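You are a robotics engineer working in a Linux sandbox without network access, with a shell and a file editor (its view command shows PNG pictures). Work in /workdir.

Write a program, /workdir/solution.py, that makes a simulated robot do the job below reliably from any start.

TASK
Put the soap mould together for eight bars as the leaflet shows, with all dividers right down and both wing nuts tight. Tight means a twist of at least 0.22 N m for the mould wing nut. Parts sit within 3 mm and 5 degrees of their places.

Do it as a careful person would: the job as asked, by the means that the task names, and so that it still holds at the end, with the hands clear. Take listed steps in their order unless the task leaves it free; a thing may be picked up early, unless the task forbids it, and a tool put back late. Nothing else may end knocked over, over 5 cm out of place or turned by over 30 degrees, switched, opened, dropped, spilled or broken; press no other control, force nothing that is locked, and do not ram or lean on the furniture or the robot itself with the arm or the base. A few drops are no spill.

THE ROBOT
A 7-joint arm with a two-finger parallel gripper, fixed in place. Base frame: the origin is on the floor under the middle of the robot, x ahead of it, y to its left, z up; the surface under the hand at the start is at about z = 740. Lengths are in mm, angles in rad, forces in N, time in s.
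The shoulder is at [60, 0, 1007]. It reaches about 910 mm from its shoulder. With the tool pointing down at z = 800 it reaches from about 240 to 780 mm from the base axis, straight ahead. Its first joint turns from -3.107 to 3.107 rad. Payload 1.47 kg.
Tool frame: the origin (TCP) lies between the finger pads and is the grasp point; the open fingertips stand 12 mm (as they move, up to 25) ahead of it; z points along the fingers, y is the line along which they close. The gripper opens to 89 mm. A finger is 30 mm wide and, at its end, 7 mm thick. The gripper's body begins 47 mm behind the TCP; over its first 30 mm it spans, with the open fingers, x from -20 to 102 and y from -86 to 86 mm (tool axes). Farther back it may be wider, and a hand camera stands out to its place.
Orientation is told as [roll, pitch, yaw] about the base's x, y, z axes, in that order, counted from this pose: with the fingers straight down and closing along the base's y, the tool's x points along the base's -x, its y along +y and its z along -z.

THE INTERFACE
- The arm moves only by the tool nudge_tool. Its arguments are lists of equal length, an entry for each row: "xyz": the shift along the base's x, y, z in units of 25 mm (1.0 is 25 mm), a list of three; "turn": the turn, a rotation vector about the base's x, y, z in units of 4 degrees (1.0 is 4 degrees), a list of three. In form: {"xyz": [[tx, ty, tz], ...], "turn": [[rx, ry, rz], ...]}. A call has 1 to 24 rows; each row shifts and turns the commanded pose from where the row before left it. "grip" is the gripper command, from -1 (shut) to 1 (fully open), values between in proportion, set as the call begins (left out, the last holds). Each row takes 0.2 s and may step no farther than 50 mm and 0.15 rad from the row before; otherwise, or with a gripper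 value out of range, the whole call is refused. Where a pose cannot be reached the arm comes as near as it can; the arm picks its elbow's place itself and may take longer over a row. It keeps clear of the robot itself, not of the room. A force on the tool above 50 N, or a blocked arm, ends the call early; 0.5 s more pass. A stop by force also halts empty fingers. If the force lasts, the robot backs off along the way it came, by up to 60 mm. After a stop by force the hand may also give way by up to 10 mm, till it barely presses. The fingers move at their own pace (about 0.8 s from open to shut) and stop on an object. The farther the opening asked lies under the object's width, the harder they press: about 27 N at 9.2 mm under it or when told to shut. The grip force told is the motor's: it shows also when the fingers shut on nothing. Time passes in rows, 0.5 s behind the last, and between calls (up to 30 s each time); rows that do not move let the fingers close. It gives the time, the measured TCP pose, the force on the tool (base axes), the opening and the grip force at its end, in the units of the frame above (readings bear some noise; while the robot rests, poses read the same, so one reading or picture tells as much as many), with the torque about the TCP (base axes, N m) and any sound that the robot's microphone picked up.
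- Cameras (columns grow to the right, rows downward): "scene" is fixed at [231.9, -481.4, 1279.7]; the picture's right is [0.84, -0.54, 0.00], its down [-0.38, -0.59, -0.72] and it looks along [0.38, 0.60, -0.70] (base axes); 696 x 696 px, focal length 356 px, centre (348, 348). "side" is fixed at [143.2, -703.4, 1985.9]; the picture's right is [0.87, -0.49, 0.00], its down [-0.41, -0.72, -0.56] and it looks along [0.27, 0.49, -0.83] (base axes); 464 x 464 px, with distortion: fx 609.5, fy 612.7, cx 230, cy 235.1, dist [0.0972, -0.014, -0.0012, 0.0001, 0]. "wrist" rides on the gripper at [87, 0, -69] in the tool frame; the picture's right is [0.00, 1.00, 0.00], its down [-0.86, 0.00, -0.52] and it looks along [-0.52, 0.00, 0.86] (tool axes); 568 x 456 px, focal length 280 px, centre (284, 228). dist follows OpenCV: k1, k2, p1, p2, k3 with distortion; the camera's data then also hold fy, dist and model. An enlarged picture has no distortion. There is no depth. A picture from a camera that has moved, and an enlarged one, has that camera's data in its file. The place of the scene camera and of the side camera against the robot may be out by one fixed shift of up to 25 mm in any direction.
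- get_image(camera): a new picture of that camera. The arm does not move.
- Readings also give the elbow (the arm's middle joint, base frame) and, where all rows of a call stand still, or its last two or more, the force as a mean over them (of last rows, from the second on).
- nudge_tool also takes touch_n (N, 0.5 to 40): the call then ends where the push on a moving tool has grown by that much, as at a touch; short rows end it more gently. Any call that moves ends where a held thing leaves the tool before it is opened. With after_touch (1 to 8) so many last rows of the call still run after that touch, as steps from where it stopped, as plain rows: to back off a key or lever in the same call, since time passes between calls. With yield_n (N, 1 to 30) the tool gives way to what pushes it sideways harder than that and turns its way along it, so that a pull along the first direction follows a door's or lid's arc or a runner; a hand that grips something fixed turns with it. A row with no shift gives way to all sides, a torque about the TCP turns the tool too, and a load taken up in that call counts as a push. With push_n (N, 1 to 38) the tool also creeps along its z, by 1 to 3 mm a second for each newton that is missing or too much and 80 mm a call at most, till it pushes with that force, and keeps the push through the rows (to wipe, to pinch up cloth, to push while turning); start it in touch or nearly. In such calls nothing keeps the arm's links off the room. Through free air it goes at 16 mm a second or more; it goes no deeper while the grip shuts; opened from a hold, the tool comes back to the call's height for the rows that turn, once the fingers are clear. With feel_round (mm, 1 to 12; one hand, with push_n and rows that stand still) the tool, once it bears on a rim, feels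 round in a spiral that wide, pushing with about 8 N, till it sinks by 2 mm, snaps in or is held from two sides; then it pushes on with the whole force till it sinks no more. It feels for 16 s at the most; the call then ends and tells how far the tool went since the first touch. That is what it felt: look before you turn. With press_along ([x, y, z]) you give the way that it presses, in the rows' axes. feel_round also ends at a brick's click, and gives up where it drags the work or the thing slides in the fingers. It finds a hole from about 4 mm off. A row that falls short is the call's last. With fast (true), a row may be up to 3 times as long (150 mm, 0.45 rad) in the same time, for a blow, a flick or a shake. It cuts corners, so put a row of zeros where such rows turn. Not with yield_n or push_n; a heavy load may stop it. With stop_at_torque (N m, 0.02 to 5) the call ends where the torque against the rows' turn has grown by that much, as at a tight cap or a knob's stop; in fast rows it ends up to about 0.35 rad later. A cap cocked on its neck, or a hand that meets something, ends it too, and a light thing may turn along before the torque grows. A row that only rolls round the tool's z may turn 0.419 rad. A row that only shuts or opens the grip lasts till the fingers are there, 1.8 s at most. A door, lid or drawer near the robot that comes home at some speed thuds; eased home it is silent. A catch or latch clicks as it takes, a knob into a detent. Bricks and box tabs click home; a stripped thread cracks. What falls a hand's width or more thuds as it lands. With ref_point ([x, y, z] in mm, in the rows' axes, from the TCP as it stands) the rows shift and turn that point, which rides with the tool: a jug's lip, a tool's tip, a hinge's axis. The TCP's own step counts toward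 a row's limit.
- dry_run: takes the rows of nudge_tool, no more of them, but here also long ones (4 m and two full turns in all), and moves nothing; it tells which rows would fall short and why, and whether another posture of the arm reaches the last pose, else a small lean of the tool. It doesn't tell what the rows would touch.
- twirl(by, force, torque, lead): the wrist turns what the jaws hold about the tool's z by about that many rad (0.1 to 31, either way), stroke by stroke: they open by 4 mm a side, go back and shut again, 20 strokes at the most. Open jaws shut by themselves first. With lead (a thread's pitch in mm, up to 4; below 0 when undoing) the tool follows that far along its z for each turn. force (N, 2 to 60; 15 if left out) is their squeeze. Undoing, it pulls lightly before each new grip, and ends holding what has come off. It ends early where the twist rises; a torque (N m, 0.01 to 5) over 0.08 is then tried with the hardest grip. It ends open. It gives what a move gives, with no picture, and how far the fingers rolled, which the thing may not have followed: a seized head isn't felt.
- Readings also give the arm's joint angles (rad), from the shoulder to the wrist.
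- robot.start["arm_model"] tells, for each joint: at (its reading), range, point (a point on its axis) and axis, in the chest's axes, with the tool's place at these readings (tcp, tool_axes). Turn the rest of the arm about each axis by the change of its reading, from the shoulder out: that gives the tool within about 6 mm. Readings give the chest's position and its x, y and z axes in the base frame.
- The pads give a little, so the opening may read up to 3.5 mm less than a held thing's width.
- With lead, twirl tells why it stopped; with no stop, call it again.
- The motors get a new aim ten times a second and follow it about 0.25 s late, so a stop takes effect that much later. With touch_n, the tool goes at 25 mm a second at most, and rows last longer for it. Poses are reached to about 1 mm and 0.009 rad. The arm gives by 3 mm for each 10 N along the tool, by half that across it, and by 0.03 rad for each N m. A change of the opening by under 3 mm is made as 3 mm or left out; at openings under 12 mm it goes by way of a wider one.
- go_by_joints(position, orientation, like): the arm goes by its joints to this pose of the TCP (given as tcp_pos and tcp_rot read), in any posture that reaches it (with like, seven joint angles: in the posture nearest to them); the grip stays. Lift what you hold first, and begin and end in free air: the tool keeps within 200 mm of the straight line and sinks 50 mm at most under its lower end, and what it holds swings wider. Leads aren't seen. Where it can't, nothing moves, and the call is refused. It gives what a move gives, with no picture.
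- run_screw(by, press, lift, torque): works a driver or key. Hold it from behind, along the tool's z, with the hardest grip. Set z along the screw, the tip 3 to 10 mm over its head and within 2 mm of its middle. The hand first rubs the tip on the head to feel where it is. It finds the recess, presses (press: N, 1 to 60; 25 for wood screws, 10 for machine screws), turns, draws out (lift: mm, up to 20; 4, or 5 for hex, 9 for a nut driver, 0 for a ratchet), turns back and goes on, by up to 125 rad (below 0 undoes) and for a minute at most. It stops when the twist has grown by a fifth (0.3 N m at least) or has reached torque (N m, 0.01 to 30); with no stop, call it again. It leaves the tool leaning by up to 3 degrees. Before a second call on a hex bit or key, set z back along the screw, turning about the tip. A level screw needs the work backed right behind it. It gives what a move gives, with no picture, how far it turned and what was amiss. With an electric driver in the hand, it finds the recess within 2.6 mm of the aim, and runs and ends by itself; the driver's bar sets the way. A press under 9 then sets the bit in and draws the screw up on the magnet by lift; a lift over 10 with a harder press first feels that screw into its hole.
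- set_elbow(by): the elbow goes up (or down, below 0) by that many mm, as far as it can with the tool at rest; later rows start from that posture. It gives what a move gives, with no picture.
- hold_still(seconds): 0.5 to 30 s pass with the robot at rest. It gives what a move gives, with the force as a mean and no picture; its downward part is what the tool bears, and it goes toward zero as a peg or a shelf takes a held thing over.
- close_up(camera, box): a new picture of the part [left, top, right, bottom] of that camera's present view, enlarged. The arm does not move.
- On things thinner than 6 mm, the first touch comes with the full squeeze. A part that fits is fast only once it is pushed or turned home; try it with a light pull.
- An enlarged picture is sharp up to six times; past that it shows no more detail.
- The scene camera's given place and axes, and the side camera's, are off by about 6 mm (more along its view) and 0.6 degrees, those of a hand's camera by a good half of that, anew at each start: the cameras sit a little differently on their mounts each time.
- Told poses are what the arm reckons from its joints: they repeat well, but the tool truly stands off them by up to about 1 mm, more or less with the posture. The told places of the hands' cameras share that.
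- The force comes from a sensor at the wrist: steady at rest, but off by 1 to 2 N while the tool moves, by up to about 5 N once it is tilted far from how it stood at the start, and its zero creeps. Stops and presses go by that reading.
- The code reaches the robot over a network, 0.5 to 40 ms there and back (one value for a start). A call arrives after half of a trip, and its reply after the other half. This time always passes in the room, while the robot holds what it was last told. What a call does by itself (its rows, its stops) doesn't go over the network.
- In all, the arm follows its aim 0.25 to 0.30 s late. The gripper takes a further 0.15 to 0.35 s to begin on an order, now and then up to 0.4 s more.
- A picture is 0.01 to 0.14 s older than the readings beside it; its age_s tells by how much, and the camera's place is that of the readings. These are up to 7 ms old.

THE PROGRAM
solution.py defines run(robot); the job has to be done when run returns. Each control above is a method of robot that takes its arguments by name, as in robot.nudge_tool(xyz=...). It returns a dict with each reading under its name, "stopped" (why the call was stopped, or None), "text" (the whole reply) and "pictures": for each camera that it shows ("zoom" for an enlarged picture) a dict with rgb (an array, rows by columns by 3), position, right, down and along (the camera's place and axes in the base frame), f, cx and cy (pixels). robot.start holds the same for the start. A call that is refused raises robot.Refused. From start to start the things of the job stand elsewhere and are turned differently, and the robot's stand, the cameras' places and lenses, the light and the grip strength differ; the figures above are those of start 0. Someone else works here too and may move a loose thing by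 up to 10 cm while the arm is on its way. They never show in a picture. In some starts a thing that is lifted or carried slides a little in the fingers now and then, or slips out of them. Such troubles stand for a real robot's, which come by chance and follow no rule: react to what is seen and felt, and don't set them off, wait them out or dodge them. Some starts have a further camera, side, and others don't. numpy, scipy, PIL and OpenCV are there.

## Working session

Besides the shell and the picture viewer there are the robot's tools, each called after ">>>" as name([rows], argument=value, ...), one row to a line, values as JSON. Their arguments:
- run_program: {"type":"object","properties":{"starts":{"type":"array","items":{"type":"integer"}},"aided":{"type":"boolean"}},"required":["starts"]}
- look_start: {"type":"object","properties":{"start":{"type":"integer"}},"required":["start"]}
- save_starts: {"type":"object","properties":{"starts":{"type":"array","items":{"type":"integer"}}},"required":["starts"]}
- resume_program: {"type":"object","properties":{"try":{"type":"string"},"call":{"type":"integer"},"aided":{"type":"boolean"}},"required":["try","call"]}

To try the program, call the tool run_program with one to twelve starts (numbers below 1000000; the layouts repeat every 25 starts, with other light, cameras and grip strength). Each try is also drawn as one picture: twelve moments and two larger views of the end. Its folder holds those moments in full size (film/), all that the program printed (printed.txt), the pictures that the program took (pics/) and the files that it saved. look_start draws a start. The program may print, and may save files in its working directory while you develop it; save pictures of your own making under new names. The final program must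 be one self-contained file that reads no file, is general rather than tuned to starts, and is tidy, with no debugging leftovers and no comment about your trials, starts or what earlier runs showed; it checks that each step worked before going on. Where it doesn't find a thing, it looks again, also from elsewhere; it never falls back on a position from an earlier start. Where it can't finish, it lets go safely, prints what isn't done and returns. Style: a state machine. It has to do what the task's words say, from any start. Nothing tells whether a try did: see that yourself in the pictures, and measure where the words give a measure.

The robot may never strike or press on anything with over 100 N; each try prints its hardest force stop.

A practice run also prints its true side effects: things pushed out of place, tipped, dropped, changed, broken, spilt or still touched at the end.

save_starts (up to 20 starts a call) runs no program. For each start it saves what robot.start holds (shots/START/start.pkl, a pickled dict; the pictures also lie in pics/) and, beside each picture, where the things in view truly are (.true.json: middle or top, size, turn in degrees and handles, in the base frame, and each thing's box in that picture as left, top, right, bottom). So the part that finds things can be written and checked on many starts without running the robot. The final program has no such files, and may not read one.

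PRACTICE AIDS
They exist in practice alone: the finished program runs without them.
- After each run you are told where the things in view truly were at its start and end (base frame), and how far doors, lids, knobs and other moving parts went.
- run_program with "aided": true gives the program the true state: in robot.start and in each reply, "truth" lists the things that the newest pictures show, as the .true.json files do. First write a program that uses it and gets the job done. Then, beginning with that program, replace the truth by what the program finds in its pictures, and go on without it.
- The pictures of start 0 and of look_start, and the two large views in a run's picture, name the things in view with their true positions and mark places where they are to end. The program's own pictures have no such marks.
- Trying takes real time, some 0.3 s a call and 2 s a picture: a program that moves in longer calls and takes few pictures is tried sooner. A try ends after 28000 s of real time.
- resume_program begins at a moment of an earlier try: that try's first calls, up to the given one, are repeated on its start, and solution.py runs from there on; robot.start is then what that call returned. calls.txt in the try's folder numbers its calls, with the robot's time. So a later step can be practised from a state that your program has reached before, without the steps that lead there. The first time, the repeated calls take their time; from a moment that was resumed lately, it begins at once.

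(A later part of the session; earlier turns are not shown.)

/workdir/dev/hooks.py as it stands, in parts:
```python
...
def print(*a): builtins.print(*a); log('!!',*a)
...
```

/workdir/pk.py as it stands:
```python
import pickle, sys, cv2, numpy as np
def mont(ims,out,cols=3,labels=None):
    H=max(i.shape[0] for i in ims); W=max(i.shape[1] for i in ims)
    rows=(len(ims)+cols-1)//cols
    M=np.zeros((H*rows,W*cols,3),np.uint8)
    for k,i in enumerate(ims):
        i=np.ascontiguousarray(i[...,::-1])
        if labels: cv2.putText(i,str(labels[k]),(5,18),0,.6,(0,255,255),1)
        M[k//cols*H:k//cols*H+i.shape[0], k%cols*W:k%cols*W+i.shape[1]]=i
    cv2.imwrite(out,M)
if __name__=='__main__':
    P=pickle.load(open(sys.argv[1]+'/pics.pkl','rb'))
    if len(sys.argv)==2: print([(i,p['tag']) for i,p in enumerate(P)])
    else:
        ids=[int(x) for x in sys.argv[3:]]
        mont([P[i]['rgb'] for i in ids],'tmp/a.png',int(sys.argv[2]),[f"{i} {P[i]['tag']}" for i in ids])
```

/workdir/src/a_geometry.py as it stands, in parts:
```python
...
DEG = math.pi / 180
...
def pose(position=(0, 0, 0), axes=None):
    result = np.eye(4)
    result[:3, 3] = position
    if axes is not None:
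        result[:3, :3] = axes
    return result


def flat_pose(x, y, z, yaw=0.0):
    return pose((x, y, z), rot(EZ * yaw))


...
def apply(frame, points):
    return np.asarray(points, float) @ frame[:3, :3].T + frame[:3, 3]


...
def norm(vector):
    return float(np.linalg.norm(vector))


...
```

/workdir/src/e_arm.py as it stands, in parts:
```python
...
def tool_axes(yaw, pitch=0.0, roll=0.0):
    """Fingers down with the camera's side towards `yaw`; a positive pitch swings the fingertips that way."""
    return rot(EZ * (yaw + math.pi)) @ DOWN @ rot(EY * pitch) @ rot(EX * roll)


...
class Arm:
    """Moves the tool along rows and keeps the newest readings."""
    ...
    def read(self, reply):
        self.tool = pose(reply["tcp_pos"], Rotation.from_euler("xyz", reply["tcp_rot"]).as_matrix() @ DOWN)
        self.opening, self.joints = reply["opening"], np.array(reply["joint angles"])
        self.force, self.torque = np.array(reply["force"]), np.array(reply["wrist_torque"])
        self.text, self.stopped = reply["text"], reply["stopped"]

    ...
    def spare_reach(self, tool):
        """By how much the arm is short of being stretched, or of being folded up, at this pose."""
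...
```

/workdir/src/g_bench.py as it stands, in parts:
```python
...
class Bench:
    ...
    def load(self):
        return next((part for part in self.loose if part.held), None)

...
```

```bash
cd /workdir && cat src/c_fit.py; cat dev/util.py
```

```text
# ---------------------------------------------------------------- pictures and edge fitting

KEY_CHANNEL = {"wood": (1.0, 0.2, -0.35), "dull wood": (1.3, 0.0, -0.8), "white": (0.2, 0.3, 0.5),
               "teal": (-1.7, 1.1, 0.6)}
EDGE_GLOW = 0.8


def ramp(values, zero, one):
    return np.clip((values - zero) / (one - zero), 0, 1)


class View:
    """One picture of the wrist camera, with the pose of the tool."""

    def __init__(self, picture, tool, opening):
        self.f, self.cx, self.cy = picture["f"], picture["cx"], picture["cy"]
        rgb = np.asarray(picture["rgb"], np.float32)
        if picture.get("dist") is not None:
            given = np.array([[self.f, 0, self.cx - 0.5], [0, picture.get("fy", self.f), self.cy - 0.5], [0, 0, 1]])
            ideal = given.copy()
            ideal[1, 1] = self.f
            rgb = cv2.undistort(rgb, given, np.array(picture["dist"], float), None, ideal)
        self.rgb = rgb
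        self.height, self.width = rgb.shape[:2]
        self.tool, self.opening = tool, opening
        self._keys = {}

    def key(self, colour):
        """The picture in the one channel that shows a part's lit face best."""
        if colour not in self._keys:
            self._keys[colour] = cv2.GaussianBlur(self.rgb @ np.float32(KEY_CHANNEL[colour]), (0, 0), 0.7)
        return self._keys[colour]

    def grey(self):
        """The commonest dull colour, which from above is that of the table."""
        colours = self.rgb[::3, ::3].reshape(-1, 3)
        total = colours.sum(axis=1)
        dull = colours[(np.ptp(colours, axis=1) < 0.12 * total) & (total > 150) & (total < 570)]
        return np.median(dull, axis=0) if len(dull) else np.float32((110, 110, 110))

    def likeness(self, colour):
        """From 0 to 1, how well each pixel fits a part's colour."""
        if colour == "printed white":
            paper = cv2.morphologyEx(self.likeness("white"), cv2.MORPH_CLOSE, np.ones((9, 9), np.uint8))
            framed = np.pad(paper > 0.5, ((1, 0), (0, 0)), constant_values=True)
            return np.maximum(paper, ndimage.binary_fill_holes(framed)[1:])
        red, green, blue = np.moveaxis(cv2.GaussianBlur(self.rgb, (0, 0), 0.6) / self.grey(), -1, 0)
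        total = red + green + blue + 0.1
        warm, yellow = (red - green) / total, (green - blue) / total
        if colour == "white":
            return ramp(total, 3.8, 4.7) * ramp(np.abs(warm + yellow), 0.1, 0.06)
        if colour == "teal":
            return ramp(warm, -0.03, -0.06) * ramp(yellow, 0.02, 0)
        if colour == "brass":
            return ramp(yellow - 0.5 * np.abs(warm), 0.1, 0.14) * ramp(total, 0.8, 1.4)
        return ramp(yellow, 0.02, 0.045) * ramp(warm, 0, 0.02) * ramp(yellow - 0.55 * warm, 0, 0.015)

    def pixels(self, in_camera):
        depth = np.maximum(in_camera[..., 2:], 1e-3)
        return self.f * in_camera[..., :2] / depth + (self.cx - 0.5, self.cy - 0.5)

    def inside(self, pixels, margin=0):
        return np.all((pixels > margin) & (pixels < (self.width - 1 - margin, self.height - 1 - margin)), axis=-1)

    def frame_of(self, body):
        return self.tool @ body.pose if body.held else body.frame


def first_hit(starts, rays, frame, solids):
    """After how many of its own lengths each ray meets one of the boxes, which are given in `frame`."""
    starts, rays = apply(inv(frame), starts)[..., None, None, :], (rays @ frame[:3, :3])[..., None, None, :]
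    cuts = (solids - starts) / np.where(np.abs(rays) < 1e-9, 1e-9, rays)
    enter, leave = cuts.min(axis=-2).max(axis=-1), cuts.max(axis=-2).min(axis=-1)
    return np.where((enter < leave) & (leave > 0), enter, np.inf).min(axis=-1)


def hidden(points, eye, frame, solids):
    return first_hit(eye, points - eye, frame, solids) < 1


def sample(image, pixels):
    pixels = np.float32(pixels)
    return cv2.remap(image, pixels[..., 0], pixels[..., 1], cv2.INTER_LINEAR, borderMode=cv2.BORDER_REPLICATE)


def nudged(frame, change):
    return frame @ pose(change[:3], rot(change[3:]))


def change_between(frame, other):
    step = inv(frame) @ other
    return np.r_[step[:3, 3], rot_vector(step[:3, :3])]


def leverage(frame, points, slopes):
    """How readings with these slopes at these points change as the frame shifts and turns along its own axes."""
    slopes = slopes @ frame[:3, :3]
    return np.c_[slopes, np.cross(apply(inv(frame), points), slopes)]


def slack(x, y, z, roll, pitch, yaw):
    """How far a pose may be off along and round its own axes (mm and degrees)."""
    return np.array([x, y, z, roll * DEG, pitch * DEG, yaw * DEG])


@dataclass
class Match:
    """How many of a body's edge points were in sight and how many were found; `ends` counts the crosswise ones."""
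    seen: int = 0
    found: float = 0.0
    ends: float = 0.0

    @property
    def share(self):
        return self.found / max(self.seen, 1)

    @property
    def merit(self):
        return 2 * self.found - self.seen + 2 * self.ends

    @property
    def convincing(self):
        return self.seen > 15 and self.share > 0.7

    @property
    def belied(self):
        return self.seen > 40 and self.share < 0.35


class Eye:
    """The wrist camera: fits the edges of known shapes to its pictures."""

    def __init__(self, picture, tool):
        axes = np.array([picture["right"], picture["down"], picture["along"]], float).T
        self.mount = inv(tool) @ pose(picture["position"], Rotation.from_matrix(axes).as_matrix())

    def camera(self, view):
        return view.tool @ self.mount

    def project(self, view, points):
        return view.pixels(apply(inv(self.camera(view)), points))

    def rays(self, view, pixels):
        """The rays through the pixels, each reaching 1 mm along the camera's view."""
        plane = (np.asarray(pixels, float) - (view.cx - 0.5, view.cy - 0.5)) / view.f
        return np.concatenate([plane, np.ones(plane.shape[:-1] + (1,))], axis=-1) @ self.camera(view)[:3, :3].T

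    def on_level(self, view, pixels, z):
        """Where the rays through the pixels meet the height z."""
        eye, rays = self.camera(view)[:3, 3], self.rays(view, pixels)
        return eye + rays * (z - eye[2]) / rays[..., 2:]

    def centre_on_fingers(self, view):
        """Shifts the camera's seat sideways until the shut fingers stand where the view shows them, between like edges."""
        tip = apply(inv(self.mount), (15.5, 0, fingertip_reach(0) - 5))
        column, row = view.pixels(tip)
        left = int(column) - 40
        patch = np.log(cv2.GaussianBlur(view.rgb.sum(axis=2), (0, 0), 0.8) + 60)[int(row) - 8:int(row) + 20, left:left + 81]
        steps = np.gradient(patch, axis=1)
        mirrored = sum(np.convolve(np.maximum(step, 0), np.maximum(-step, 0)) for step in steps)
        best = 70 + int(mirrored[70:91].argmax())
        before, at, after = mirrored[best - 1:best + 2]
        middle = left + (best + 0.5 * (before - after) / min(before - 2 * at + after, -1e-9)) / 2
        self.mount = shift(y=np.clip((column - middle) * tip[2] / view.f, -1.5, 1.5)) @ self.mount

    def edges_in_sight(self, view, camera, body, others):
        """Edge points of the body's upward faces that the camera sees, and the way out of the face there."""
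        frame, shape = view.frame_of(body), body.shape
        axes, eye = frame[:3, :3], camera[:3, 3]
        a_is_up = shape.face_a @ axes[2] > shape.face_b @ axes[2]
        lit = np.where(a_is_up[:, None], shape.face_a, shape.face_b) @ axes.T
        out = np.where(a_is_up[:, None], shape.face_b, shape.face_a) @ axes.T
        points = apply(frame, shape.points)
        level = np.abs(np.sum(lit * (points - apply(frame, shape.middle)), axis=1))
        outermost = level > np.abs(lit @ axes) @ shape.size / 2 - 0.1
        keep = (lit[:, 2] > 0.42) & outermost & (np.sum(lit * unit(eye - points), axis=1) > 0.15)
        in_camera = apply(inv(camera), points)
        keep &= (in_camera[:, 2] > 20) & view.inside(view.pixels(in_camera), 4)
        index = np.flatnonzero(keep)
        blockers = [(view.frame_of(other), other.shape.solids) for other in others if other is not body]
        blockers.append((view.tool, finger_boxes(view.opening) + box(-1, 1, -0.3, 0.3, -1, 1)))
        for step in (-1.0, 1.2):
            for blocker in blockers + [(frame, shape.solids)]:
                if len(index):
                    index = index[~hidden(points[index] + 0.3 * lit[index] + step * out[index], eye, *blocker)]
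        return points[index], shape.ways[index] @ axes.T, out[index]

    def measure(self, view, camera, body, others, reach):
        """Looks across each edge, `reach` mm to either side, for the step from the lit face to its surroundings."""
        points, ways, out = self.edges_in_sight(view, camera, body, others)
        if not len(points):
            return None
        to_camera = inv(camera)
        in_camera = apply(to_camera, points)
        pixels = view.pixels(in_camera)
        along = unit(view.pixels(apply(to_camera, points + 0.5 * ways)) - pixels)
        across = along[:, ::-1] * (1, -1)
        outward = np.sum(across * (view.pixels(apply(to_camera, points + 0.5 * out)) - pixels), axis=1)
        across *= np.sign(outward)[:, None]
        scale = view.f / in_camera[:, 2]
        span = np.maximum(reach * scale, 2.0)
        steps = np.arange(-math.ceil(span.max()) - 2, math.ceil(span.max()) + 2.1, 0.5)
        line = pixels[:, None] + across[:, None] * steps[None, :, None]
        image = view.key(body.shape.colour)
        profile = sum(sample(image, line + along[:, None] * side) for side in (-0.8, 0, 0.8)) / 3
        fall = np.zeros_like(profile)
        fall[:, 2:-2] = (profile[:, :-4] - profile[:, 4:]) / 2
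        peak = (fall >= np.roll(fall, 1, 1)) & (fall > np.roll(fall, -1, 1)) & (np.abs(steps) <= span[:, None])
        merit = np.where(peak, np.sqrt(np.maximum(fall, 0)) * np.exp(-0.5 * (steps / span[:, None]) ** 2), 0)
        best = np.clip(merit.argmax(axis=1), 1, len(steps) - 2)
        before, at, after = (fall[np.arange(len(best)), best + k] for k in (-1, 0, 1))
        offset = steps[best] + 0.25 * (before - after) / np.minimum(before - 2 * at + after, -1e-6)
        strength = np.where(merit.max(axis=1) > 0, np.clip((at - 1.5) / 5, 0, 1), 0)
        slope = np.c_[across, -np.sum(across * in_camera[:, :2], axis=1) / in_camera[:, 2]] * scale[:, None]
        crosswise = np.abs(ways @ view.frame_of(body)[:3, 0]) < 0.5
        return (points, slope @ camera[:3, :3].T, 2 * np.abs(outward),
                (np.where(strength > 0, offset, 0), strength, scale, crosswise))

    def fit(self, views, free, others=(), reaches=(3, 1.5, 0.8, 0.6), mount_slack=None):
        """Moves the bodies in `free` (each with its slack) onto their edges in the views.

        With `mount_slack` (round the TCP) the camera's seat on the hand is fitted too. Gives a Match for each body.
        """
        bodies = list(free)
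        everything = bodies + [body for body in others if body not in free]
        first_view = len(bodies) + 1
        drift = slack(0.25, 0.25, 0.25, 0.03, 0.03, 0.03) if len(views) > 1 else np.full(6, 1e-6)
        slacks = np.concatenate([free[body] for body in bodies]
                                + [np.full(6, 1e-6) if mount_slack is None else mount_slack] + [drift] * len(views))
        priors = [body.pose.copy() for body in bodies] + [np.eye(4)] * (1 + len(views))
        state = [frame.copy() for frame in priors]
        matches = {}
        for reach in reaches:
            samples = []
            for v, view in enumerate(views):
                camera = view.tool @ state[len(bodies)] @ self.mount @ state[first_view + v]
                for b, body in enumerate(bodies):
                    measured = self.measure(view, camera, body, everything, reach)
                    if measured is None:
                        continue
                    points, slope, widening, readings = measured
                    row = np.zeros((len(points), len(state), 6))
                    for mover in {body, body.carrier} & set(bodies):
                        row[:, bodies.index(mover)] = leverage(view.frame_of(mover), points, slope)
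                    row[:, len(bodies)] = -leverage(view.tool, points, slope)
                    row[:, first_view + v] = 0 if body.held else -leverage(camera, points, slope)
                    glow = np.outer(EDGE_GLOW * np.hypot(1, 0.4 * widening), np.eye(len(bodies))[b])
                    samples.append((np.c_[row.reshape(len(points), -1) * slacks, glow],
                                    np.full(len(points), b), *readings))
            if not samples:
                return {body: Match() for body in bodies}
            rows, owners, offsets, weights, scales, crosswise = map(np.concatenate, zip(*samples))
            so_far = np.concatenate([change_between(*pair) for pair in zip(priors, state)]) / slacks
            so_far, noise, rest = np.r_[so_far, np.zeros(len(bodies))], np.hypot(0.35, 0.15 * scales), offsets
            for tolerance in (1.0, 0.7, 0.5, 0.35, 0.25, 0.25):
                limit = np.maximum(tolerance * reach * scales, 1.2 * noise)
                weight = weights / (1 + (rest / limit) ** 2) ** 2 / (2 * noise) ** 2
                step = np.linalg.solve(rows.T @ (rows * weight[:, None]) + np.eye(len(so_far)),
                                       rows.T @ (weight * offsets) - so_far)
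                rest = offsets - rows @ step
            changes = (step[:len(slacks)] * slacks).reshape(-1, 6)
            state = [nudged(frame, change) for frame, change in zip(state, changes)]
            found = ramp(weights, 0, 0.4) * (np.abs(rest) < 2.5 * noise)
            for b, body in enumerate(bodies):
                body.pose, own = state[b], owners == b
                matches[body] = Match(int(own.sum()), found[own].sum(), found[own & crosswise].sum())
        if mount_slack is not None:
            self.mount = state[len(bodies)] @ self.mount
        return matches

    def best_fit(self, views, body, starts, freedom, others, reaches):
        """Fits the body from each of several poses and leaves it at the one that matches best."""
        trials = []
        for start in starts:
            body.pose = start
            trials.append((self.fit(views, {body: freedom}, others, reaches)[body], body.pose))
        match, body.pose = max(trials, key=lambda trial: trial[0].merit)
        return match


import glob, pickle, sys, time
exec(''.join(open(f).read() for f in sorted(glob.glob('/workdir/src/[a-y]_*.py'))))
np.set_printoptions(precision=2, suppress=True, linewidth=200)
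def old_views(run):
    P=pickle.load(open(run+'/pics.pkl','rb'))
    out=[]
    for p in P:
        v=View(p,pose(p['p'],p['R']),p['opening'] or 88.8); v.tag=p['tag']; v.pic={k:x for k,x in p.items() if k!='rgb'}; out.append(v)
    return out
def draw(eye,view,bodies,k=2,others=()):
    im=cv2.resize(np.clip(view.rgb,0,255).astype(np.uint8),None,fx=k,fy=k,interpolation=cv2.INTER_CUBIC)
    for b in bodies:
        pts,_,_=eye.edges_in_sight(view,eye.camera(view),b,list(bodies)+list(others))
        for u in eye.project(view,pts):
            cv2.circle(im,tuple(np.round(((u+.5)*k-.5)*8).astype(int)),8,(255,0,0),-1,cv2.LINE_AA,3)
    return im
def desc(T):
    r=Rotation.from_matrix(T[:3,:3]).as_euler('xyz')/DEG
    return '[%.2f %.2f %.2f | %.2f %.2f %.2f]'%(*T[:3,3],*r)
sys.path.insert(0,'/workdir')
from pk import mont
import os; os.chdir("/workdir")
def load_survey(run):
    V,mount,truth=pickle.load(open(run+'/survey.pkl','rb'))
    eye=Eye.__new__(Eye); eye.mount=mount
    T={}
    for t in truth+[t for v in V for t in (v[3] or [])]: T[(t['name'],tuple(t['centre']))]=t
    return eye,[View(*v[:3]) for v in V],list(T.values())
def truth_calibrate(eye,V,T):
    t=[t for t in T if t['name']=='soap mould base'][0]
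    b=Body(BASE,flat_pose(*t['centre'][:2],761,t['yaw']*DEG))
    eye.fit(V,{b:slack(.1,.1,.1,.05,.05,1)},reaches=(9,7,5,3,2,1.5),mount_slack=slack(4,4,4,.4,.4,.4))
    return b
ALL={s.name:s for s in (BASE,SIDE,END,LONG_DIVIDER,CROSS_DIVIDER,BAR,NUT)}
def load_views(run):
    out=[]
    for d in pickle.load(open(run+'/views.pkl','rb')):
        v=View.__new__(View); v.__dict__.update(d); v._keys={}
        v.rgb=np.float32(cv2.imdecode(d['png'],1) if 'png' in d else d['rgb']); out.append(v)
    return out
def show(v,k=1,marks=True):
    im=cv2.resize(np.clip(v.rgb,0,255).astype(np.uint8),None,fx=k,fy=k,interpolation=cv2.INTER_CUBIC)
    if marks and hasattr(v,'bodies'):
        eye=Eye.__new__(Eye); eye.mount=v.mount; B=[Body(ALL[n],p) for n,p in v.bodies]
        for b in B:
            if b.shape is NUT:
                for p in NUT_PIECES: cv2.polylines(im,[cv2.convexHull(np.int32(k*eye.project(v,apply(b.pose,p))))],True,(255,0,0))
                continue
            pts,_,_=eye.edges_in_sight(v,eye.camera(v),b,B)
            for u in eye.project(v,pts): cv2.circle(im,tuple(np.round(((u+.5)*k-.5)*8).astype(int)),7,(255,0,0),-1,cv2.LINE_AA,3)
    return im
```

```bash
cd /workdir && ls runs | tail -12; for s in 11 7; do echo "--- $s"; d=$(ls -d runs/022*_$s runs/022*/*$s 2>/dev/null | head -1); echo $d; done
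```

```text
021_start7
021_start8
021_start9
022_start0
022_start1
022_start10
022_start11
022_start3
022_start6
022_start7
022_start8
023_start8
--- 11

--- 7
```

```bash
cd /workdir && cat runs/022_start11/printed.txt | head -40; W=150 ./lg runs/022_start11 | grep -n "==\|!!" | sed -n '/carry_nut/,$p' | head -40
```

```text
Setback: the arm falls short of a pose
Setback: the arm falls short of a pose
Setback: the arm falls short of a pose
Setback: the arm falls short of a pose
Setback: the arm falls short of a pose
Setback: the arm falls short of a pose
Setback: the arm falls short of a pose
Setback: the arm falls short of a pose
Setback: the arm falls short of a pose
Setback: the arm falls short of a pose
Setback: the arm falls short of a pose
Setback: the arm falls short of a pose
Setback: the arm falls short of a pose
Setback: the arm falls short of a pose
Setback: the arm falls short of a pose
Setback: the arm falls short of a pose
Setback: the arm falls short of a pose
Setback: the arm falls short of a pose
Setback: the arm falls short of a pose
Setback: the arm falls short of a pose
Setback: the arm falls short of a pose
Setback: the arm falls short of a pose
Setback: the arm falls short of a pose
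Setback: the arm falls short of a pose
Not done: a wing nut, a wing nut
The hand may not be clear: the arm falls short of a pose
568:== carry_nut #436
579:== start_nut #445
581:!! Setback: the arm falls short of a pose
582:== recover #446
585:!! Setback: the arm falls short of a pose
586:== recover #448
589:!! Setback: the arm falls short of a pose
590:== recover #450
593:!! Setback: the arm falls short of a pose
594:== recover #452
597:!! Setback: the arm falls short of a pose
598:== recover #454
601:!! Setback: the arm falls short of a pose
602:== recover #456
605:!! Setback: the arm falls short of a pose
606:== recover #458
609:!! Setback: the arm falls short of a pose
610:== recover #460
613:!! Setback: the arm falls short of a pose
614:== recover #462
617:!! Setback: the arm falls short of a pose
618:== recover #464
621:!! Setback: the arm falls short of a pose
622:== recover #466
625:!! Setback: the arm falls short of a pose
626:== recover #468
629:!! Setback: the arm falls short of a pose
630:== recover #470
633:!! Setback: the arm falls short of a pose
634:== recover #472
637:!! Setback: the arm falls short of a pose
638:== recover #474
641:!! Setback: the arm falls short of a pose
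642:== recover #476
645:!! Setback: the arm falls short of a pose
646:== recover #478
649:!! Setback: the arm falls short of a pose
650:== recover #480
653:!! Setback: the arm falls short of a pose
654:== recover #482
```

```bash
cd /workdir && W=230 ./lg runs/022_start11 | sed -n '560,596p'; tail -8 runs/022_start11/log.txt | cut -c1-200; sed -n '444,449p' runs/022_start11/calls.txt | cut -c1-600
```

```text
 #429 n1 p 361.3 -448.5 789.4 F -0.2 0.1 0.0 M -0.01 -0.01 0.00 o25.6 e -0.0 0.2 0.4
 #430 n7 touch=5 p 361.3 -449.0 768.2 F -0.4 0.1 -0.1 M -0.02 -0.04 0.01 o25.6 e -0.0 -0.3 0.2
 #431 n1 p 361.1 -448.7 767.2 F -0.2 0.2 -0.2 M -0.04 -0.01 0.01 o25.6 e -0.2 -0.0 0.2
 #432 n9 touch=3 p 361.1 -448.6 765.1 F -0.1 0.6 0.5 M -0.07 0.02 0.00 o25.6 TOUCH9: e -0.2 0.1 0.0
 #433 n1 p 361.2 -448.7 766.1 F -0.1 0.4 -0.1 M -0.06 0.00 0.01 o25.6 e -0.1 -0.0 -0.2
 #434 n1 grip=-1.0 p 361.2 -448.7 766.1 F -0.3 0.4 0.0 M -0.07 -0.02 -0.01 o15.7 e -0.1 -0.0 -0.2
 #435 n5 touch=15 p 360.9 -448.9 796.1 F -0.2 0.2 -0.3 M -0.05 0.00 0.00 o15.7 e -0.4 -0.2 -0.2
 nut fit [58] 0.95 [-0.70 -0.17 26.71 | 178.63 -0.02 -178.88] held
== carry_nut #436
 #437 n24 p 630.2 -187.7 880.3 F -0.3 0.0 -0.3 M 0.00 -0.03 0.01 o15.7 
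 #438 n13 p 764.1 8.8 880.3 F -0.6 0.0 0.2 M -0.01 -0.08 0.01 o15.7 e -0.3 0.9 0.5
 #439 s by=100 p 764.3 7.4 879.7 F -0.4 0.4 -0.6 M -0.06 -0.02 -0.01 o15.7 
 #440 n1 p 775.4 9.1 866.0 F -0.1 0.2 -1.1 M -0.02 0.00 0.00 o15.7 e -1.0 1.1 -1.6
 #441 n1 p 775.6 8.4 868.6 F -0.2 0.2 -0.4 M -0.04 -0.01 0.00 o15.7 e -0.8 0.4 1.0
 fit v[59] B 33/34 e1 d[0.44 0.31 -0.19 -0.02 -0.02 0.1]
 fit v[59] B 35/36 e1 d[0.17 0.19 -0.02 -0.01 0 -0.]; LS 85/88 e14 d[0.24 -0.2 0.02 0.01 0 -0.05]; LS 86/98 e6 d[-0.17 0.12 -0.01 -0.01 0 0.1]; SE 26/35 e0 d[0.02 0.13 0 0 0 0.1]; SE 0/0 e0 d[0. 0 0. 0 0. 0.]; LD 82/88 e9 d[-0.12 
 nut fit [60] 0.89 [-1.15 0.34 27.16 | 179.32 -0.31 -178.13] held
 #444 n1 p 775.3 7.5 863.8 F -0.4 0.1 -0.2 M -0.03 -0.05 0.01 o15.7 e 0.1 -0.3 2.0
 #445 n12 touch=3 p 776.3 7.0 855.0 F 1.6 0.0 -1.7 M -0.02 -0.03 0.00 o15.7 TOUCH12: e 1.1 -0.8 0.0
== start_nut #445
 #446 n20 push_=4 p 776.1 7.1 854.8 F -4.5 -0.9 3.0 M -0.02 0.10 0.05 o15.7 out of reach, approached as far as the arm can: row 8 (row 8: the arm is stretched; short by 0.0 mm and 0.175 rad)
!! Setback: the arm falls short of a pose
== recover #446
 #447 h secon=0.5 p 776.2 7.1 854.8 F -4.4 -0.8 3.1 M -0.03 0.10 0.04 o15.7 
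 #448 n10 p 776.2 7.1 854.8 F 0.2 -2.3 -5.8 M -0.03 0.03 0.02 o15.7 out of reach, approached as far as the arm can: row 2 (row 2: the arm is stretched; short by 7.0 mm and 0.0 rad)
!! Setback: the arm falls short of a pose
== recover #448
 #449 h secon=0.5 p 776.2 8.3 854.8 F 0.3 -1.2 -7.4 M 0.00 0.07 0.03 o15.7 
 #450 n10 p 774.9 7.9 866.6 F -2.9 -0.5 -9.6 M -0.08 -0.02 0.00 o15.7 out of reach, approached as far as the arm can: row 3 (row 3: the arm is stretched; short by 7.0 mm and 0.0 rad)
!! Setback: the arm falls short of a pose
== recover #450
 #451 h secon=0.5 p 774.9 7.9 866.6 F -2.8 -0.4 -9.5 M -0.08 0.00 0.00 o15.7 
 #452 n10 p 773.7 7.6 887.3 F -1.7 0.4 -9.7 M -0.18 -0.02 -0.02 o15.7 out of reach, approached as far as the arm can: row 4 (row 4: the arm is stretched; short by 7.0 mm and 0.0 rad)
!! Setback: the arm falls short of a pose
== recover #452
 #453 h secon=0.5 p 773.7 7.4 887.6 F -2.3 0.2 -10.0 M -0.16 -0.02 -0.02 o15.7 
 #454 n10 p 771.7 6.7 898.9 F -0.9 -0.8 -9.1 M -0.15 -0.10 0.02 o16.0 out of reach, approached as far as the arm can: row 3 (row 3: the arm is stretched; short by 7.0 mm and 0.0 rad)
a short end [-0.10 -0.43 -0.12 | -0.08 -0.02 0.08]
the long divider [-0.08 -0.15 0.08 | -0.00 0.00 -0.16]
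a cross divider [-0.45 0.42 -0.05 | 0.01 -0.01 0.04]
a cross divider [-0.07 0.61 -0.03 | 0.00 -0.00 -0.09]
a cross divider [-0.03 0.49 -0.01 | -0.00 0.00 0.02]
a clamp bar [0.44 0.08 0.00 | 0.01 0.00 -0.17]
a clamp bar [-0.00 0.00 -0.00 | -0.00 0.00 0.00]
cpu 36.217153208999996
444 766.0 s nudge_tool
445 769.0 s nudge_tool
446 771.3 s nudge_tool
447 772.3 s hold_still
448 773.3 s nudge_tool
449 774.3 s hold_still
```

```bash
cd /workdir && cat > dev/t23.py <<'E'
exec(open('dev/util.py').read())
import json
for s in range(12):
    st=pickle.load(open(f'shots/{s}/start.pkl','rb'))
    arm=Arm(type('R',(),{'start':st})())
    T={}
    for f in glob.glob(f'shots/{s}/pics/*.true.json'):
        j=json.load(open(f)); j=j if isinstance(j,list) else j.get('things',j)
        for t in j: T[(t['name'],tuple(t.get('centre',t.get('top'))))]=t
    b=[t for t in T.values() if t['name']=='soap mould base'][0]
    B=flat_pose(*b['centre'][:2],761,b['yaw']*DEG)
    out=[]
    for x in (-122,122):
        p=apply(B,(x,0,72+8+25)); out.append((round(norm(p[:2]-arm.shoulder[:2])),round(arm.spare_reach(pose(p,tool_axes(0))))))
    print(s,b['centre'][:2],b['yaw'],arm.shoulder.round(),out)
E
python3 dev/t23.py
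```

```text
0 [529.0, 79.0] -11.0 [  60.   -0. 1007.] [(364, 167), (591, 122)]
1 [590.0, -1.0] 30.0 [  60.   -0. 1007.] [(429, 228), (638, 76)]
2 [586.0, 31.0] -87.0 [  60.    0. 1007.] [(542, 171), (540, 173)]
3 [518.0, 84.0] 178.0 [  60.    0. 1007.] [(585, 129), (347, 151)]
4 [566.0, 24.0] -175.0 [  60.   -0. 1007.] [(628, 86), (385, 186)]
5 [602.0, 12.0] -5.0 [  60.    0. 1007.] [(421, 221), (664, 52)]
6 [546.0, 3.0] 89.0 [  60.   -0. 1007.] [(498, 213), (504, 208)]
7 [395.0, 27.0] -24.0 [  60.    0. 1007.] [(237, 52), (447, 246)]
8 [484.0, 200.0] -167.0 [  60.   -0. 1007.] [(589, 125), (351, 154)]
9 [446.0, 84.0] 4.0 [  60.   -0. 1007.] [(275, 85), (516, 196)]
10 [457.0, 117.0] -168.0 [  60.    0. 1007.] [(536, 177), (293, 101)]
11 [655.0, -10.0] 8.0 [  60.    0. 1007.] [(475, 236), (716, 0)]
```

```bash
cd /workdir && W=210 ./lg runs/022_start7 | awk '/== approach.*LD/{c++} c>=1' | head -60
```

```text
== approach #402 LD c0.0 seat
 #403 n1 grip=-0.59 p 278.0 36.2 890.6 F 0.1 -0.2 -0.2 M 0.04 0.01 0.00 o18.0 e -0.2 0.3 -0.2
 #404 n14 p 534.6 403.4 856.6 F 0.4 0.1 0.3 M 0.00 0.03 0.00 o18.0 e 0.4 0.5 0.4
 #405 n1 p 534.7 402.8 847.0 F 0.1 -0.2 0.0 M 0.05 0.01 0.00 o18.0 e 0.5 -0.1 -0.1
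 best v[35] LD 144/144 e24 [532.90 381.85 795.67 | -0.00 0.15 90.12] d[-0.98 1.29 0.05 0 0.12 0.05]
== take #406
 #407 n2 p 532.6 402.0 828.0 F 0.2 -0.1 -0.2 M 0.02 0.01 0.01 o18.0 e -0.3 0.1 -0.1
 #408 n10 touch=5 p 532.7 402.0 792.4 F 0.1 -0.2 0.0 M 0.03 0.01 0.00 o18.0 e -0.2 0.2 0.3
 #409 n1 grip=-1.0 p 534.5 401.2 792.2 F 3.0 -0.3 -0.1 M 0.00 -0.07 -0.02 o4.0 e 1.6 -0.6 0.1
 #410 n5 touch=15 p 532.8 402.5 816.5 F 0.3 -0.3 -0.5 M 0.06 0.03 -0.01 o4.0 e -0.1 0.7 -0.6
== carry #410
 #411 n24 p 445.7 75.8 923.4 F 0.3 0.1 0.1 M -0.02 0.02 0.00 o4.0 
 #412 n5 p 408.8 20.6 923.6 F 0.0 -0.2 -0.6 M 0.02 -0.01 -0.01 o4.0 e -0.2 0.1 -0.1
 #413 n2 p 408.8 20.6 889.5 F 0.3 0.0 -0.5 M 0.01 0.03 0.01 o4.0 e -0.2 0.1 -0.2
 fit v[36] LD* 2/52 e2 d[-0.41 0 -0.04 0 0.03 0.]
== reset_grip #414
!! Setback: the long divider has to be gripped anew
 #415 n12 p 407.2 230.4 1047.7 F 0.0 0.0 -0.5 M 0.00 -0.02 0.00 o4.0 e -0.3 1.0 0.0
 #416 n9 p 406.9 229.6 870.2 F 0.0 -0.2 -0.4 M 0.03 -0.02 0.00 o4.0 e -0.6 0.2 -0.3
 #417 n24 touch=8 p 407.1 229.7 809.8 F 0.1 0.0 -0.5 M 0.00 0.00 0.01 o4.0 
 #418 n11 touch=8 p 407.5 230.1 786.0 F 0.2 -0.2 -0.5 M 0.03 -0.01 -0.02 o4.0 TOUCH11: e 0.0 0.7 0.0
 #419 n1 grip=-0.73 p 407.5 230.2 786.0 F 0.3 -0.2 -0.2 M 0.03 0.02 -0.01 o12.0 e 0.0 0.8 0.0
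 #420 n1 touch=6 p 407.5 230.2 786.0 F 0.3 -0.1 -0.1 M 0.02 0.01 -0.01 o12.0 e 0.0 0.8 -0.5
 #421 n1 grip=-1.0 p 407.5 230.2 786.0 F 0.6 0.0 -0.2 M 0.01 0.05 0.00 o4.0 e 0.0 0.8 -0.5
 #422 n4 p 407.3 229.9 806.9 F 0.0 -0.1 -0.7 M 0.03 -0.02 0.00 o4.0 e -0.2 0.5 0.4
 best v[37] LD 6/54 e6 [-19.80 0.00 -3.49 | 180.00 -0.01 0.00] d[0.2 0 -0.02 0 0.01 -0.]
== carry #423
 #424 n11 p 409.4 20.1 923.4 F 0.2 -0.3 -0.6 M 0.02 0.02 -0.01 o4.0 e -0.2 -0.2 -0.2
 #425 n2 p 409.2 20.3 889.8 F 0.0 -0.1 -0.6 M 0.02 -0.01 0.00 o4.0 e -0.4 0.0 0.2
 fit v[38] LD* 1/52 e1 d[0.73 0 -0.07 0 0.04 0.]
== reset_grip #426
!! Setback: the long divider has to be gripped anew
 #427 n12 p 407.7 230.3 1047.5 F 0.0 -0.2 -0.4 M 0.03 -0.03 -0.01 o4.0 e 0.2 0.9 -0.1
 #428 n9 p 407.3 229.4 870.7 F 0.3 -0.1 -0.3 M 0.02 0.02 0.00 o4.0 e -0.2 -0.0 0.2
 #429 n24 touch=8 p 407.4 229.0 809.8 F 0.2 0.1 -0.6 M 0.00 0.01 -0.01 o4.0 
 #430 n11 touch=8 p 408.6 229.8 786.0 F 0.3 0.0 -0.4 M 0.00 0.01 0.00 o4.0 TOUCH11: e 1.1 0.4 0.0
 #431 n1 grip=-0.73 p 407.8 229.3 785.9 F 0.4 -0.1 -0.1 M 0.02 0.05 0.00 o12.0 e 0.3 -0.1 -0.1
 #432 n1 touch=6 p 407.9 229.3 785.9 F 0.3 0.0 -0.2 M 0.01 0.03 -0.01 o12.0 e 0.4 -0.1 -0.6
 #433 n1 grip=-1.0 p 407.9 229.3 785.9 F 0.2 -0.1 -0.2 M 0.01 0.01 -0.01 o4.0 e 0.4 -0.1 -0.6
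 #434 n4 p 407.7 229.8 806.7 F 0.1 0.0 -0.4 M 0.01 0.00 -0.01 o4.0 e 0.2 0.4 0.2
 best v[39] LD 8/54 e7 [-19.81 0.00 -3.55 | -180.00 0.00 0.00] d[0.19 0 0.03 0 0 -0.]
== carry #435
 #436 n11 p 409.4 20.0 922.8 F 0.0 0.0 -0.6 M 0.00 -0.02 -0.01 o4.0 e -0.2 -0.3 -0.8
 #437 n2 p 409.1 20.4 889.4 F 0.0 0.1 -0.3 M -0.01 -0.02 -0.01 o4.0 e -0.5 0.1 -0.2
 fit v[40] LD* 2/53 e2 d[0.29 0 -0.14 0 0.07 0.]
== reset_grip #438
!! Setback: the long divider has to be gripped anew
 #439 n12 p 407.3 230.2 1046.8 F 0.1 -0.1 -0.7 M 0.03 -0.01 -0.01 o4.0 e -0.2 0.8 -0.8
 #440 n9 p 407.0 229.2 869.5 F 0.1 0.0 -0.7 M 0.01 -0.01 -0.01 o4.0 e -0.5 -0.2 -1.0
 #441 n24 touch=8 p 407.6 229.8 810.2 F 0.2 0.0 -0.6 M 0.00 0.00 -0.01 o4.0 
 #442 n11 touch=8 p 407.8 229.8 786.0 F -0.2 -0.2 0.9 M -0.02 0.19 0.02 o4.0 TOUCH11: e 0.3 0.4 0.0
 #443 n1 grip=-0.73 p 407.6 229.7 785.9 F 0.1 0.0 -0.2 M -0.01 0.00 -0.01 o12.0 e 0.1 0.3 -0.1
 #444 n1 touch=6 p 407.6 229.7 785.9 F 0.0 -0.1 -0.1 M 0.01 -0.02 -0.01 o12.0 e 0.1 0.3 -0.6
 #445 n1 grip=-1.0 p 407.7 229.8 785.9 F 0.1 -0.4 0.7 M 0.03 -0.22 -0.02 o4.0 e 0.2 0.4 -0.6
 #446 n4 p 407.2 229.4 806.3 F 0.2 0.1 -0.7 M -0.01 0.02 0.00 o4.0 e -0.3 -0.0 -0.2
 best v[41] LD 8/54 e7 [-19.74 0.00 -3.56 | -180.00 0.01 0.00] d[0.26 0 0.05 0 -0.01 -0.]
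== carry #447
 #448 n11 p 408.9 19.9 923.7 F 0.1 0.0 -0.6 M 0.00 0.00 -0.01 o4.0 e -0.7 -0.4 0.1
 #449 n2 p 409.5 20.4 889.1 F 0.1 -0.2 -0.9 M 0.02 0.00 -0.01 o4.0 e -0.1 0.1 -0.5
 fit v[42] LD* 3/51 e2 d[0.24 0.01 -0.5 0 0.25 0.]
```

```bash
cd /workdir && W=200 ./lg runs/022_start8 | awk '/== approach.*SE/{c++} c>=1' | head -90 | tail -78
```

```text
 #108 n9 p 384.2 155.6 922.9 F 0.3 -0.2 -0.6 M 0.01 0.04 0.00 o12.0 e 0.5 0.8 -0.8
 #109 n2 p 383.8 154.9 889.6 F 0.4 -0.1 -0.4 M 0.00 0.05 0.00 o12.0 e 0.1 0.1 -0.1
 fit v[17] B 130/130 e56 d[-1.09 1.5 -0.5 0.03 -0.1 -0.06]
 fit v[17] B 131/131 e56 d[0.21 -0.05 0.07 0 -0.02 0.03]; LS 105/105 e18 d[-0.43 0.08 0.02 0 0 -0.1]; LS 131/131 e21 d[0.4 0.12 0.01 -0.04 0 -0.06]
== touch_off #110
 #111 n7 touch=3 p 395.0 156.0 870.8 F 0.4 0.1 -0.2 M -0.02 0.06 0.00 o12.0 e 0.9 0.2 -0.7
 #112 n4 touch=3 p 394.2 156.4 862.6 F 0.5 0.1 -0.6 M -0.02 0.07 0.00 o12.0 e 0.2 0.6 0.1
 #113 n10 touch=6 p 394.4 156.2 857.5 F 0.3 -0.2 0.2 M 0.01 0.04 -0.01 o12.0 TOUCH10: e 0.4 0.4 -0.0
 #114 n2 p 394.6 156.4 857.5 F -1.2 -0.9 4.9 M -0.22 0.11 -0.08 o12.0 e 0.6 0.6 2.0
 #115 n2 p 394.5 156.2 860.4 F 0.3 0.1 -0.6 M -0.04 0.04 0.00 o12.0 e 0.5 0.4 -0.6
 #116 n3 p 386.0 153.8 861.2 F 0.3 0.1 -0.6 M -0.03 0.04 0.00 o12.0 e 0.5 0.0 0.2
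 fit v[18] B 62/62 e56 d[-0.36 -0.28 -0.01 -0.01 -0.04 0.02]
 fit v[18] B 62/62 e56 d[0. 0.05 0.05 0 -0.01 -0.]; LS 87/87 e15 d[0.02 -0.04 0.02 0 0. -0.01]; LS 109/109 e18 d[-0.05 0.1 -0.02 -0.05 0 0.1]
== enter #117
 #118 n1 p 386.4 152.4 859.7 F 0.4 0.1 -0.5 M -0.03 0.06 -0.01 o12.0 e 0.2 0.1 -0.4
 #119 n10 touch=2.5 stop_=0.14 p 386.7 153.5 858.7 F 0.4 -0.2 -0.2 M 0.03 0.09 0.01 o12.0 TOUCH8: e 0.8 -0.0 -0.2
 #120 n1 p 387.5 152.9 860.1 F 0.5 0.6 -0.8 M -0.09 0.04 -0.01 o12.0 e 1.3 0.6 -0.0
 #121 n1 p 387.4 152.7 860.3 F 0.4 -0.1 -0.8 M 0.01 0.05 -0.01 o12.0 e 0.5 0.2 0.2
 #122 n10 touch=2.5 stop_=0.14 p 387.9 155.0 858.4 F 0.3 0.0 -0.7 M -0.03 0.04 0.00 o12.0 e 1.5 0.6 0.1
 #123 n7 touch=3 p 387.1 158.5 858.1 F 0.4 0.1 -0.7 M -0.04 0.06 0.00 o12.0 e 1.5 0.4 -0.1
 #124 n1 p 387.1 158.3 858.1 F 0.1 0.0 -0.5 M -0.04 0.00 0.00 o12.0 e 1.7 0.2 -0.1
 #125 n10 touch=2.5 stop_=0.14 p 386.9 157.5 855.9 F 0.0 -0.1 -0.5 M -0.02 0.02 -0.01 o12.0 TOUCH9: e 1.2 0.6 -0.2
 #126 n1 p 386.4 159.1 858.0 F 0.4 0.0 -0.6 M -0.03 0.05 -0.01 o12.0 e 1.0 1.0 -0.2
 #127 n1 p 387.1 158.2 858.6 F 0.2 0.0 -0.8 M -0.03 0.03 0.00 o12.0 e 1.2 0.0 0.4
 #128 n10 touch=2.5 stop_=0.14 p 386.3 157.1 856.1 F 0.0 -0.3 -0.4 M -0.02 0.06 -0.01 o12.0 TOUCH8: e 0.2 0.1 -0.0
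 #129 n1 p 386.7 159.3 858.2 F 0.3 0.2 -0.7 M -0.06 0.04 0.00 o12.0 e 0.8 1.1 -0.0
 #130 n2 p 386.1 158.2 858.1 F 0.0 0.0 -0.4 M -0.03 -0.01 0.00 o12.0 e 1.1 0.2 -0.2
 #131 n10 touch=2.5 stop_=0.14 p 385.1 156.2 854.1 F 0.3 -0.4 -0.7 M 0.03 0.04 0.00 o12.0 e -0.3 0.2 -0.5
== sink #131
 #132 n3 touch=6 p 385.9 153.9 853.7 F 0.5 0.3 -0.3 M -0.05 0.05 0.00 o12.0 e 0.1 -0.1 -0.9
 #133 n17 touch=5 p 385.8 154.4 820.0 F 0.2 0.3 -0.4 M -0.05 0.04 0.00 o12.0 e 0.0 0.4 -0.6
 #134 n1 p 385.8 154.4 819.8 F 0.2 0.2 -0.3 M -0.04 0.02 0.00 o12.0 e 0.0 0.4 -0.2
 #135 n1 grip=-0.41 p 385.7 154.4 819.8 F 0.4 0.2 0.2 M -0.03 0.06 0.00 o26.0 e -0.1 0.4 -0.2
 #136 n6 p 385.6 154.4 875.4 F 0.1 0.2 -0.4 M -0.04 0.01 -0.01 o26.0 e -0.2 -0.2 0.4
== press_home #136
 #137 n1 p 385.7 154.6 899.5 F 0.3 0.1 0.1 M -0.02 0.05 0.00 o26.0 e -0.1 0.0 -0.5
 #138 n1 grip=-1.0 p 385.9 154.7 899.7 F 0.7 0.0 0.1 M 0.00 0.10 0.00 o0.0 e 0.1 0.1 -0.3
 #139 n8 touch=4 p 372.2 213.8 891.4 F 0.0 0.3 -0.1 M -0.04 -0.01 0.00 o0.0 e 0.1 1.0 0.2
 #140 n21 touch=6 p 372.9 213.5 835.3 F 0.1 -0.3 2.1 M -0.04 0.05 0.01 o0.0 TOUCH21: e 0.8 0.7 0.0
 #141 n4 touch=6 p 372.9 213.7 835.4 F 0.1 -0.2 0.9 M -0.01 0.03 0.01 o0.0 TOUCH4: e 0.8 0.9 0.1
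 #142 n6 p 372.2 213.5 891.5 F 0.4 -0.1 0.0 M 0.02 0.06 0.00 o0.0 e 0.1 0.7 0.3
 #143 n10 touch=4 p 389.6 138.7 891.3 F 0.5 0.4 0.1 M -0.07 0.07 0.00 o0.0 e 0.1 1.3 0.1
 #144 n21 touch=6 p 389.8 138.9 835.4 F 0.6 0.2 -0.1 M -0.03 0.09 0.00 o0.0 TOUCH21: e 0.3 1.5 -0.0
 #145 n4 touch=6 p 389.7 138.8 835.4 F 0.1 0.4 0.7 M -0.06 0.05 -0.01 o0.0 TOUCH4: e 0.2 1.4 -0.0
 #146 n6 p 389.0 138.2 890.8 F 0.3 0.2 -0.3 M -0.04 0.04 0.00 o0.0 e -0.5 0.8 -0.4
 fit v[19] B 63/63 e53 d[1.14 0.52 -0.09 0.02 0.03 0.09]
 fit v[19] B 62/62 e53 d[-0.16 0.13 -0.09 0 0 -0.1]; LS 25/71 e0 d[0 0.25 0 0 0 -0.09]; LS 62/147 e2 d[0.1 0.05 -0.01 0 0. 0.08]; SE 92/92 e12 d[0.01 -0.14 0 0 0 0.39]
== choose #147
== approach #147 SE c0.0 seat
 #148 n1 grip=-0.41 p 389.1 138.2 890.7 F 0.2 0.0 -0.1 M -0.01 0.03 0.00 o26.0 e -0.4 0.8 -0.5
 #149 n23 p 511.4 -162.9 855.9 F 0.6 0.2 -0.1 M -0.04 0.07 0.00 o26.0 e 0.2 0.8 0.1
 #150 n1 p 511.1 -162.1 848.3 F 0.2 0.4 0.0 M -0.08 0.03 0.00 o26.0 e -0.1 1.6 -0.7
 #151 n1 p 511.2 -163.7 850.0 F 0.2 0.2 0.1 M -0.03 0.02 0.00 o26.0 e 0.0 0.0 1.0
 best v[20] SE 100/100 e18 [534.51 -163.33 796.88 | -0.05 -0.20 -0.12] d[1.44 0.46 -0.15 -0.01 -0.31 -0.03]
== take #152
 #153 n2 p 512.8 -163.4 830.7 F 0.3 0.2 0.0 M -0.04 0.04 0.00 o26.0 e 0.4 -0.1 1.0
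 #154 n9 touch=5 p 512.6 -163.4 794.1 F 0.1 0.1 0.1 M -0.02 0.01 0.00 o26.0 e 0.1 -0.1 0.4
 #155 n1 grip=-1.0 p 512.4 -163.0 793.8 F 0.4 0.6 0.2 M 0.02 0.05 0.05 o12.0 e -0.1 0.3 0.1
 #156 n5 touch=15 p 512.6 -163.2 819.5 F 0.1 0.3 -0.3 M -0.05 0.03 -0.01 o12.0 e 0.1 0.1 0.8
== carry #156
 #157 n24 p 644.0 137.0 923.6 F 0.5 0.0 -0.5 M -0.03 0.07 0.00 o12.0 
 #158 n5 p 595.2 201.8 923.9 F 0.0 0.2 -0.4 M -0.05 0.00 -0.01 o12.0 e 0.0 0.2 0.6
 #159 n2 p 595.2 201.9 890.1 F 0.4 0.0 -0.8 M 0.00 0.05 0.00 o12.0 e 0.0 0.3 0.8
 fit v[21] B 63/130 e56 d[-1.68 1.34 -0.18 -0.01 0 0.03]
 fit v[21] B 61/129 e56 d[0.23 -0.22 -0.04 -0.01 0 -0.02]; LS 57/113 e7 d[-0.25 0.2 0.02 0 0. 0.01]; LS 48/136 e2 d[0.17 -0.02 0 0 0 -0.13]; SE 0/0 e0 d[0. 0 0. 0 0. 0.]
!! Setback: the mould is not as it was
== find_mould #160
 #161 n21 p 398.6 84.0 1020.9 F 0.4 0.2 -1.0 M -0.03 0.03 -0.02 o12.0 e 1.2 0.6 0.9
 #162 n1 p 397.6 83.1 1020.8 F 0.5 0.4 -0.7 M -0.05 0.06 -0.02 o12.0 e 0.2 -0.3 0.8
 #164 n5 p 533.7 123.2 1021.2 F 0.3 0.2 -0.5 M -0.03 0.04 -0.02 o12.0 e 0.7 -0.6 1.2
 #165 n1 p 533.1 123.7 1020.5 F 0.3 0.3 -1.1 M -0.03 0.00 -0.03 o12.0 e 0.1 -0.1 0.5
 #167 n6 p 490.1 266.0 1021.2 F 0.7 -0.2 -0.7 M 0.00 0.07 0.03 o12.0 e 0.7 -1.2 1.2
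 #168 n1 p 489.9 267.0 1020.8 F 0.4 0.2 -0.8 M -0.02 0.04 0.00 o12.0 e 0.5 -0.2 0.8
 #170 n5 p 356.4 223.5 1020.3 F 0.4 0.4 -1.0 M -0.04 0.02 -0.02 o12.0 e 0.2 -0.1 0.3
 #171 n1 p 356.3 223.5 1020.2 F 0.4 0.3 -0.9 M -0.02 0.05 0.00 o12.0 e 0.1 -0.1 0.2
 fit v[22, 23, 24, 25] B 253/350 e231 d[1.35 -0.85 0.1 -0.01 0.14 -0.15]
 fit v[22, 23, 24, 25] B 292/355 e228 d[-0.08 -1.09 0.03 -0.02 0.03 0.14]; LS 38/489 e8 d[-0.36 0.84 0 0 0 -0.17]; LS 144/547 e24 d[0.2 -0.13 0.01 0 0 -0.15]; SE 147/155 e26 d[0.41 -0.41 -0.04 -0.01 0
 rect B 0.59 [486.50 186.00 761.00 | 0.00 0.00 13.12]
```

```bash
cd /workdir && for s in 3 6 10 11 8 0 1 7; do echo "start $s"; W=400 ./lg runs/022_start$s | awk '/^== approach/{p=$4} /^== enter/{printf " %s:",p} /stop_=0.14/{printf "%s", ($0 ~ /TOUCH|TORQ/)?"x":"o"} END{print ""}'; done
```

```text
start 3
 LS:oo LS:oo SE:oo SE:oo LD:oxo CD:oo CD:oo CD:oo
start 6
 LS:oo LS:oo SE:xoo SE:oo LD:oxo CD:oo CD:oo CD:oo
start 10
 LS:oo LS:oo SE:oxo SE:oo LD:oxxo CD:oo CD:oo CD:oo
start 11
 LS:oo LS:oo SE:oo SE:oo LD:oo CD:oo CD:oo CD:oo
start 8
 LS:oxo LS:oo SE:xoxxo
start 0
 LS:oo LS:oxxxxxxxxo SE:xxoxxxxxo LS:oxxxxo SE:xoxxo
start 1
 LS:xxoxxo LS:xoxo SE:xoxo
start 7
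 LS:xoxxxxxxxxxx LS:xxoxxxxxxxxxx LS:oxxxxxxxxxo LS:xxxxoxxxxo SE:oxxo SE:xoxo
```

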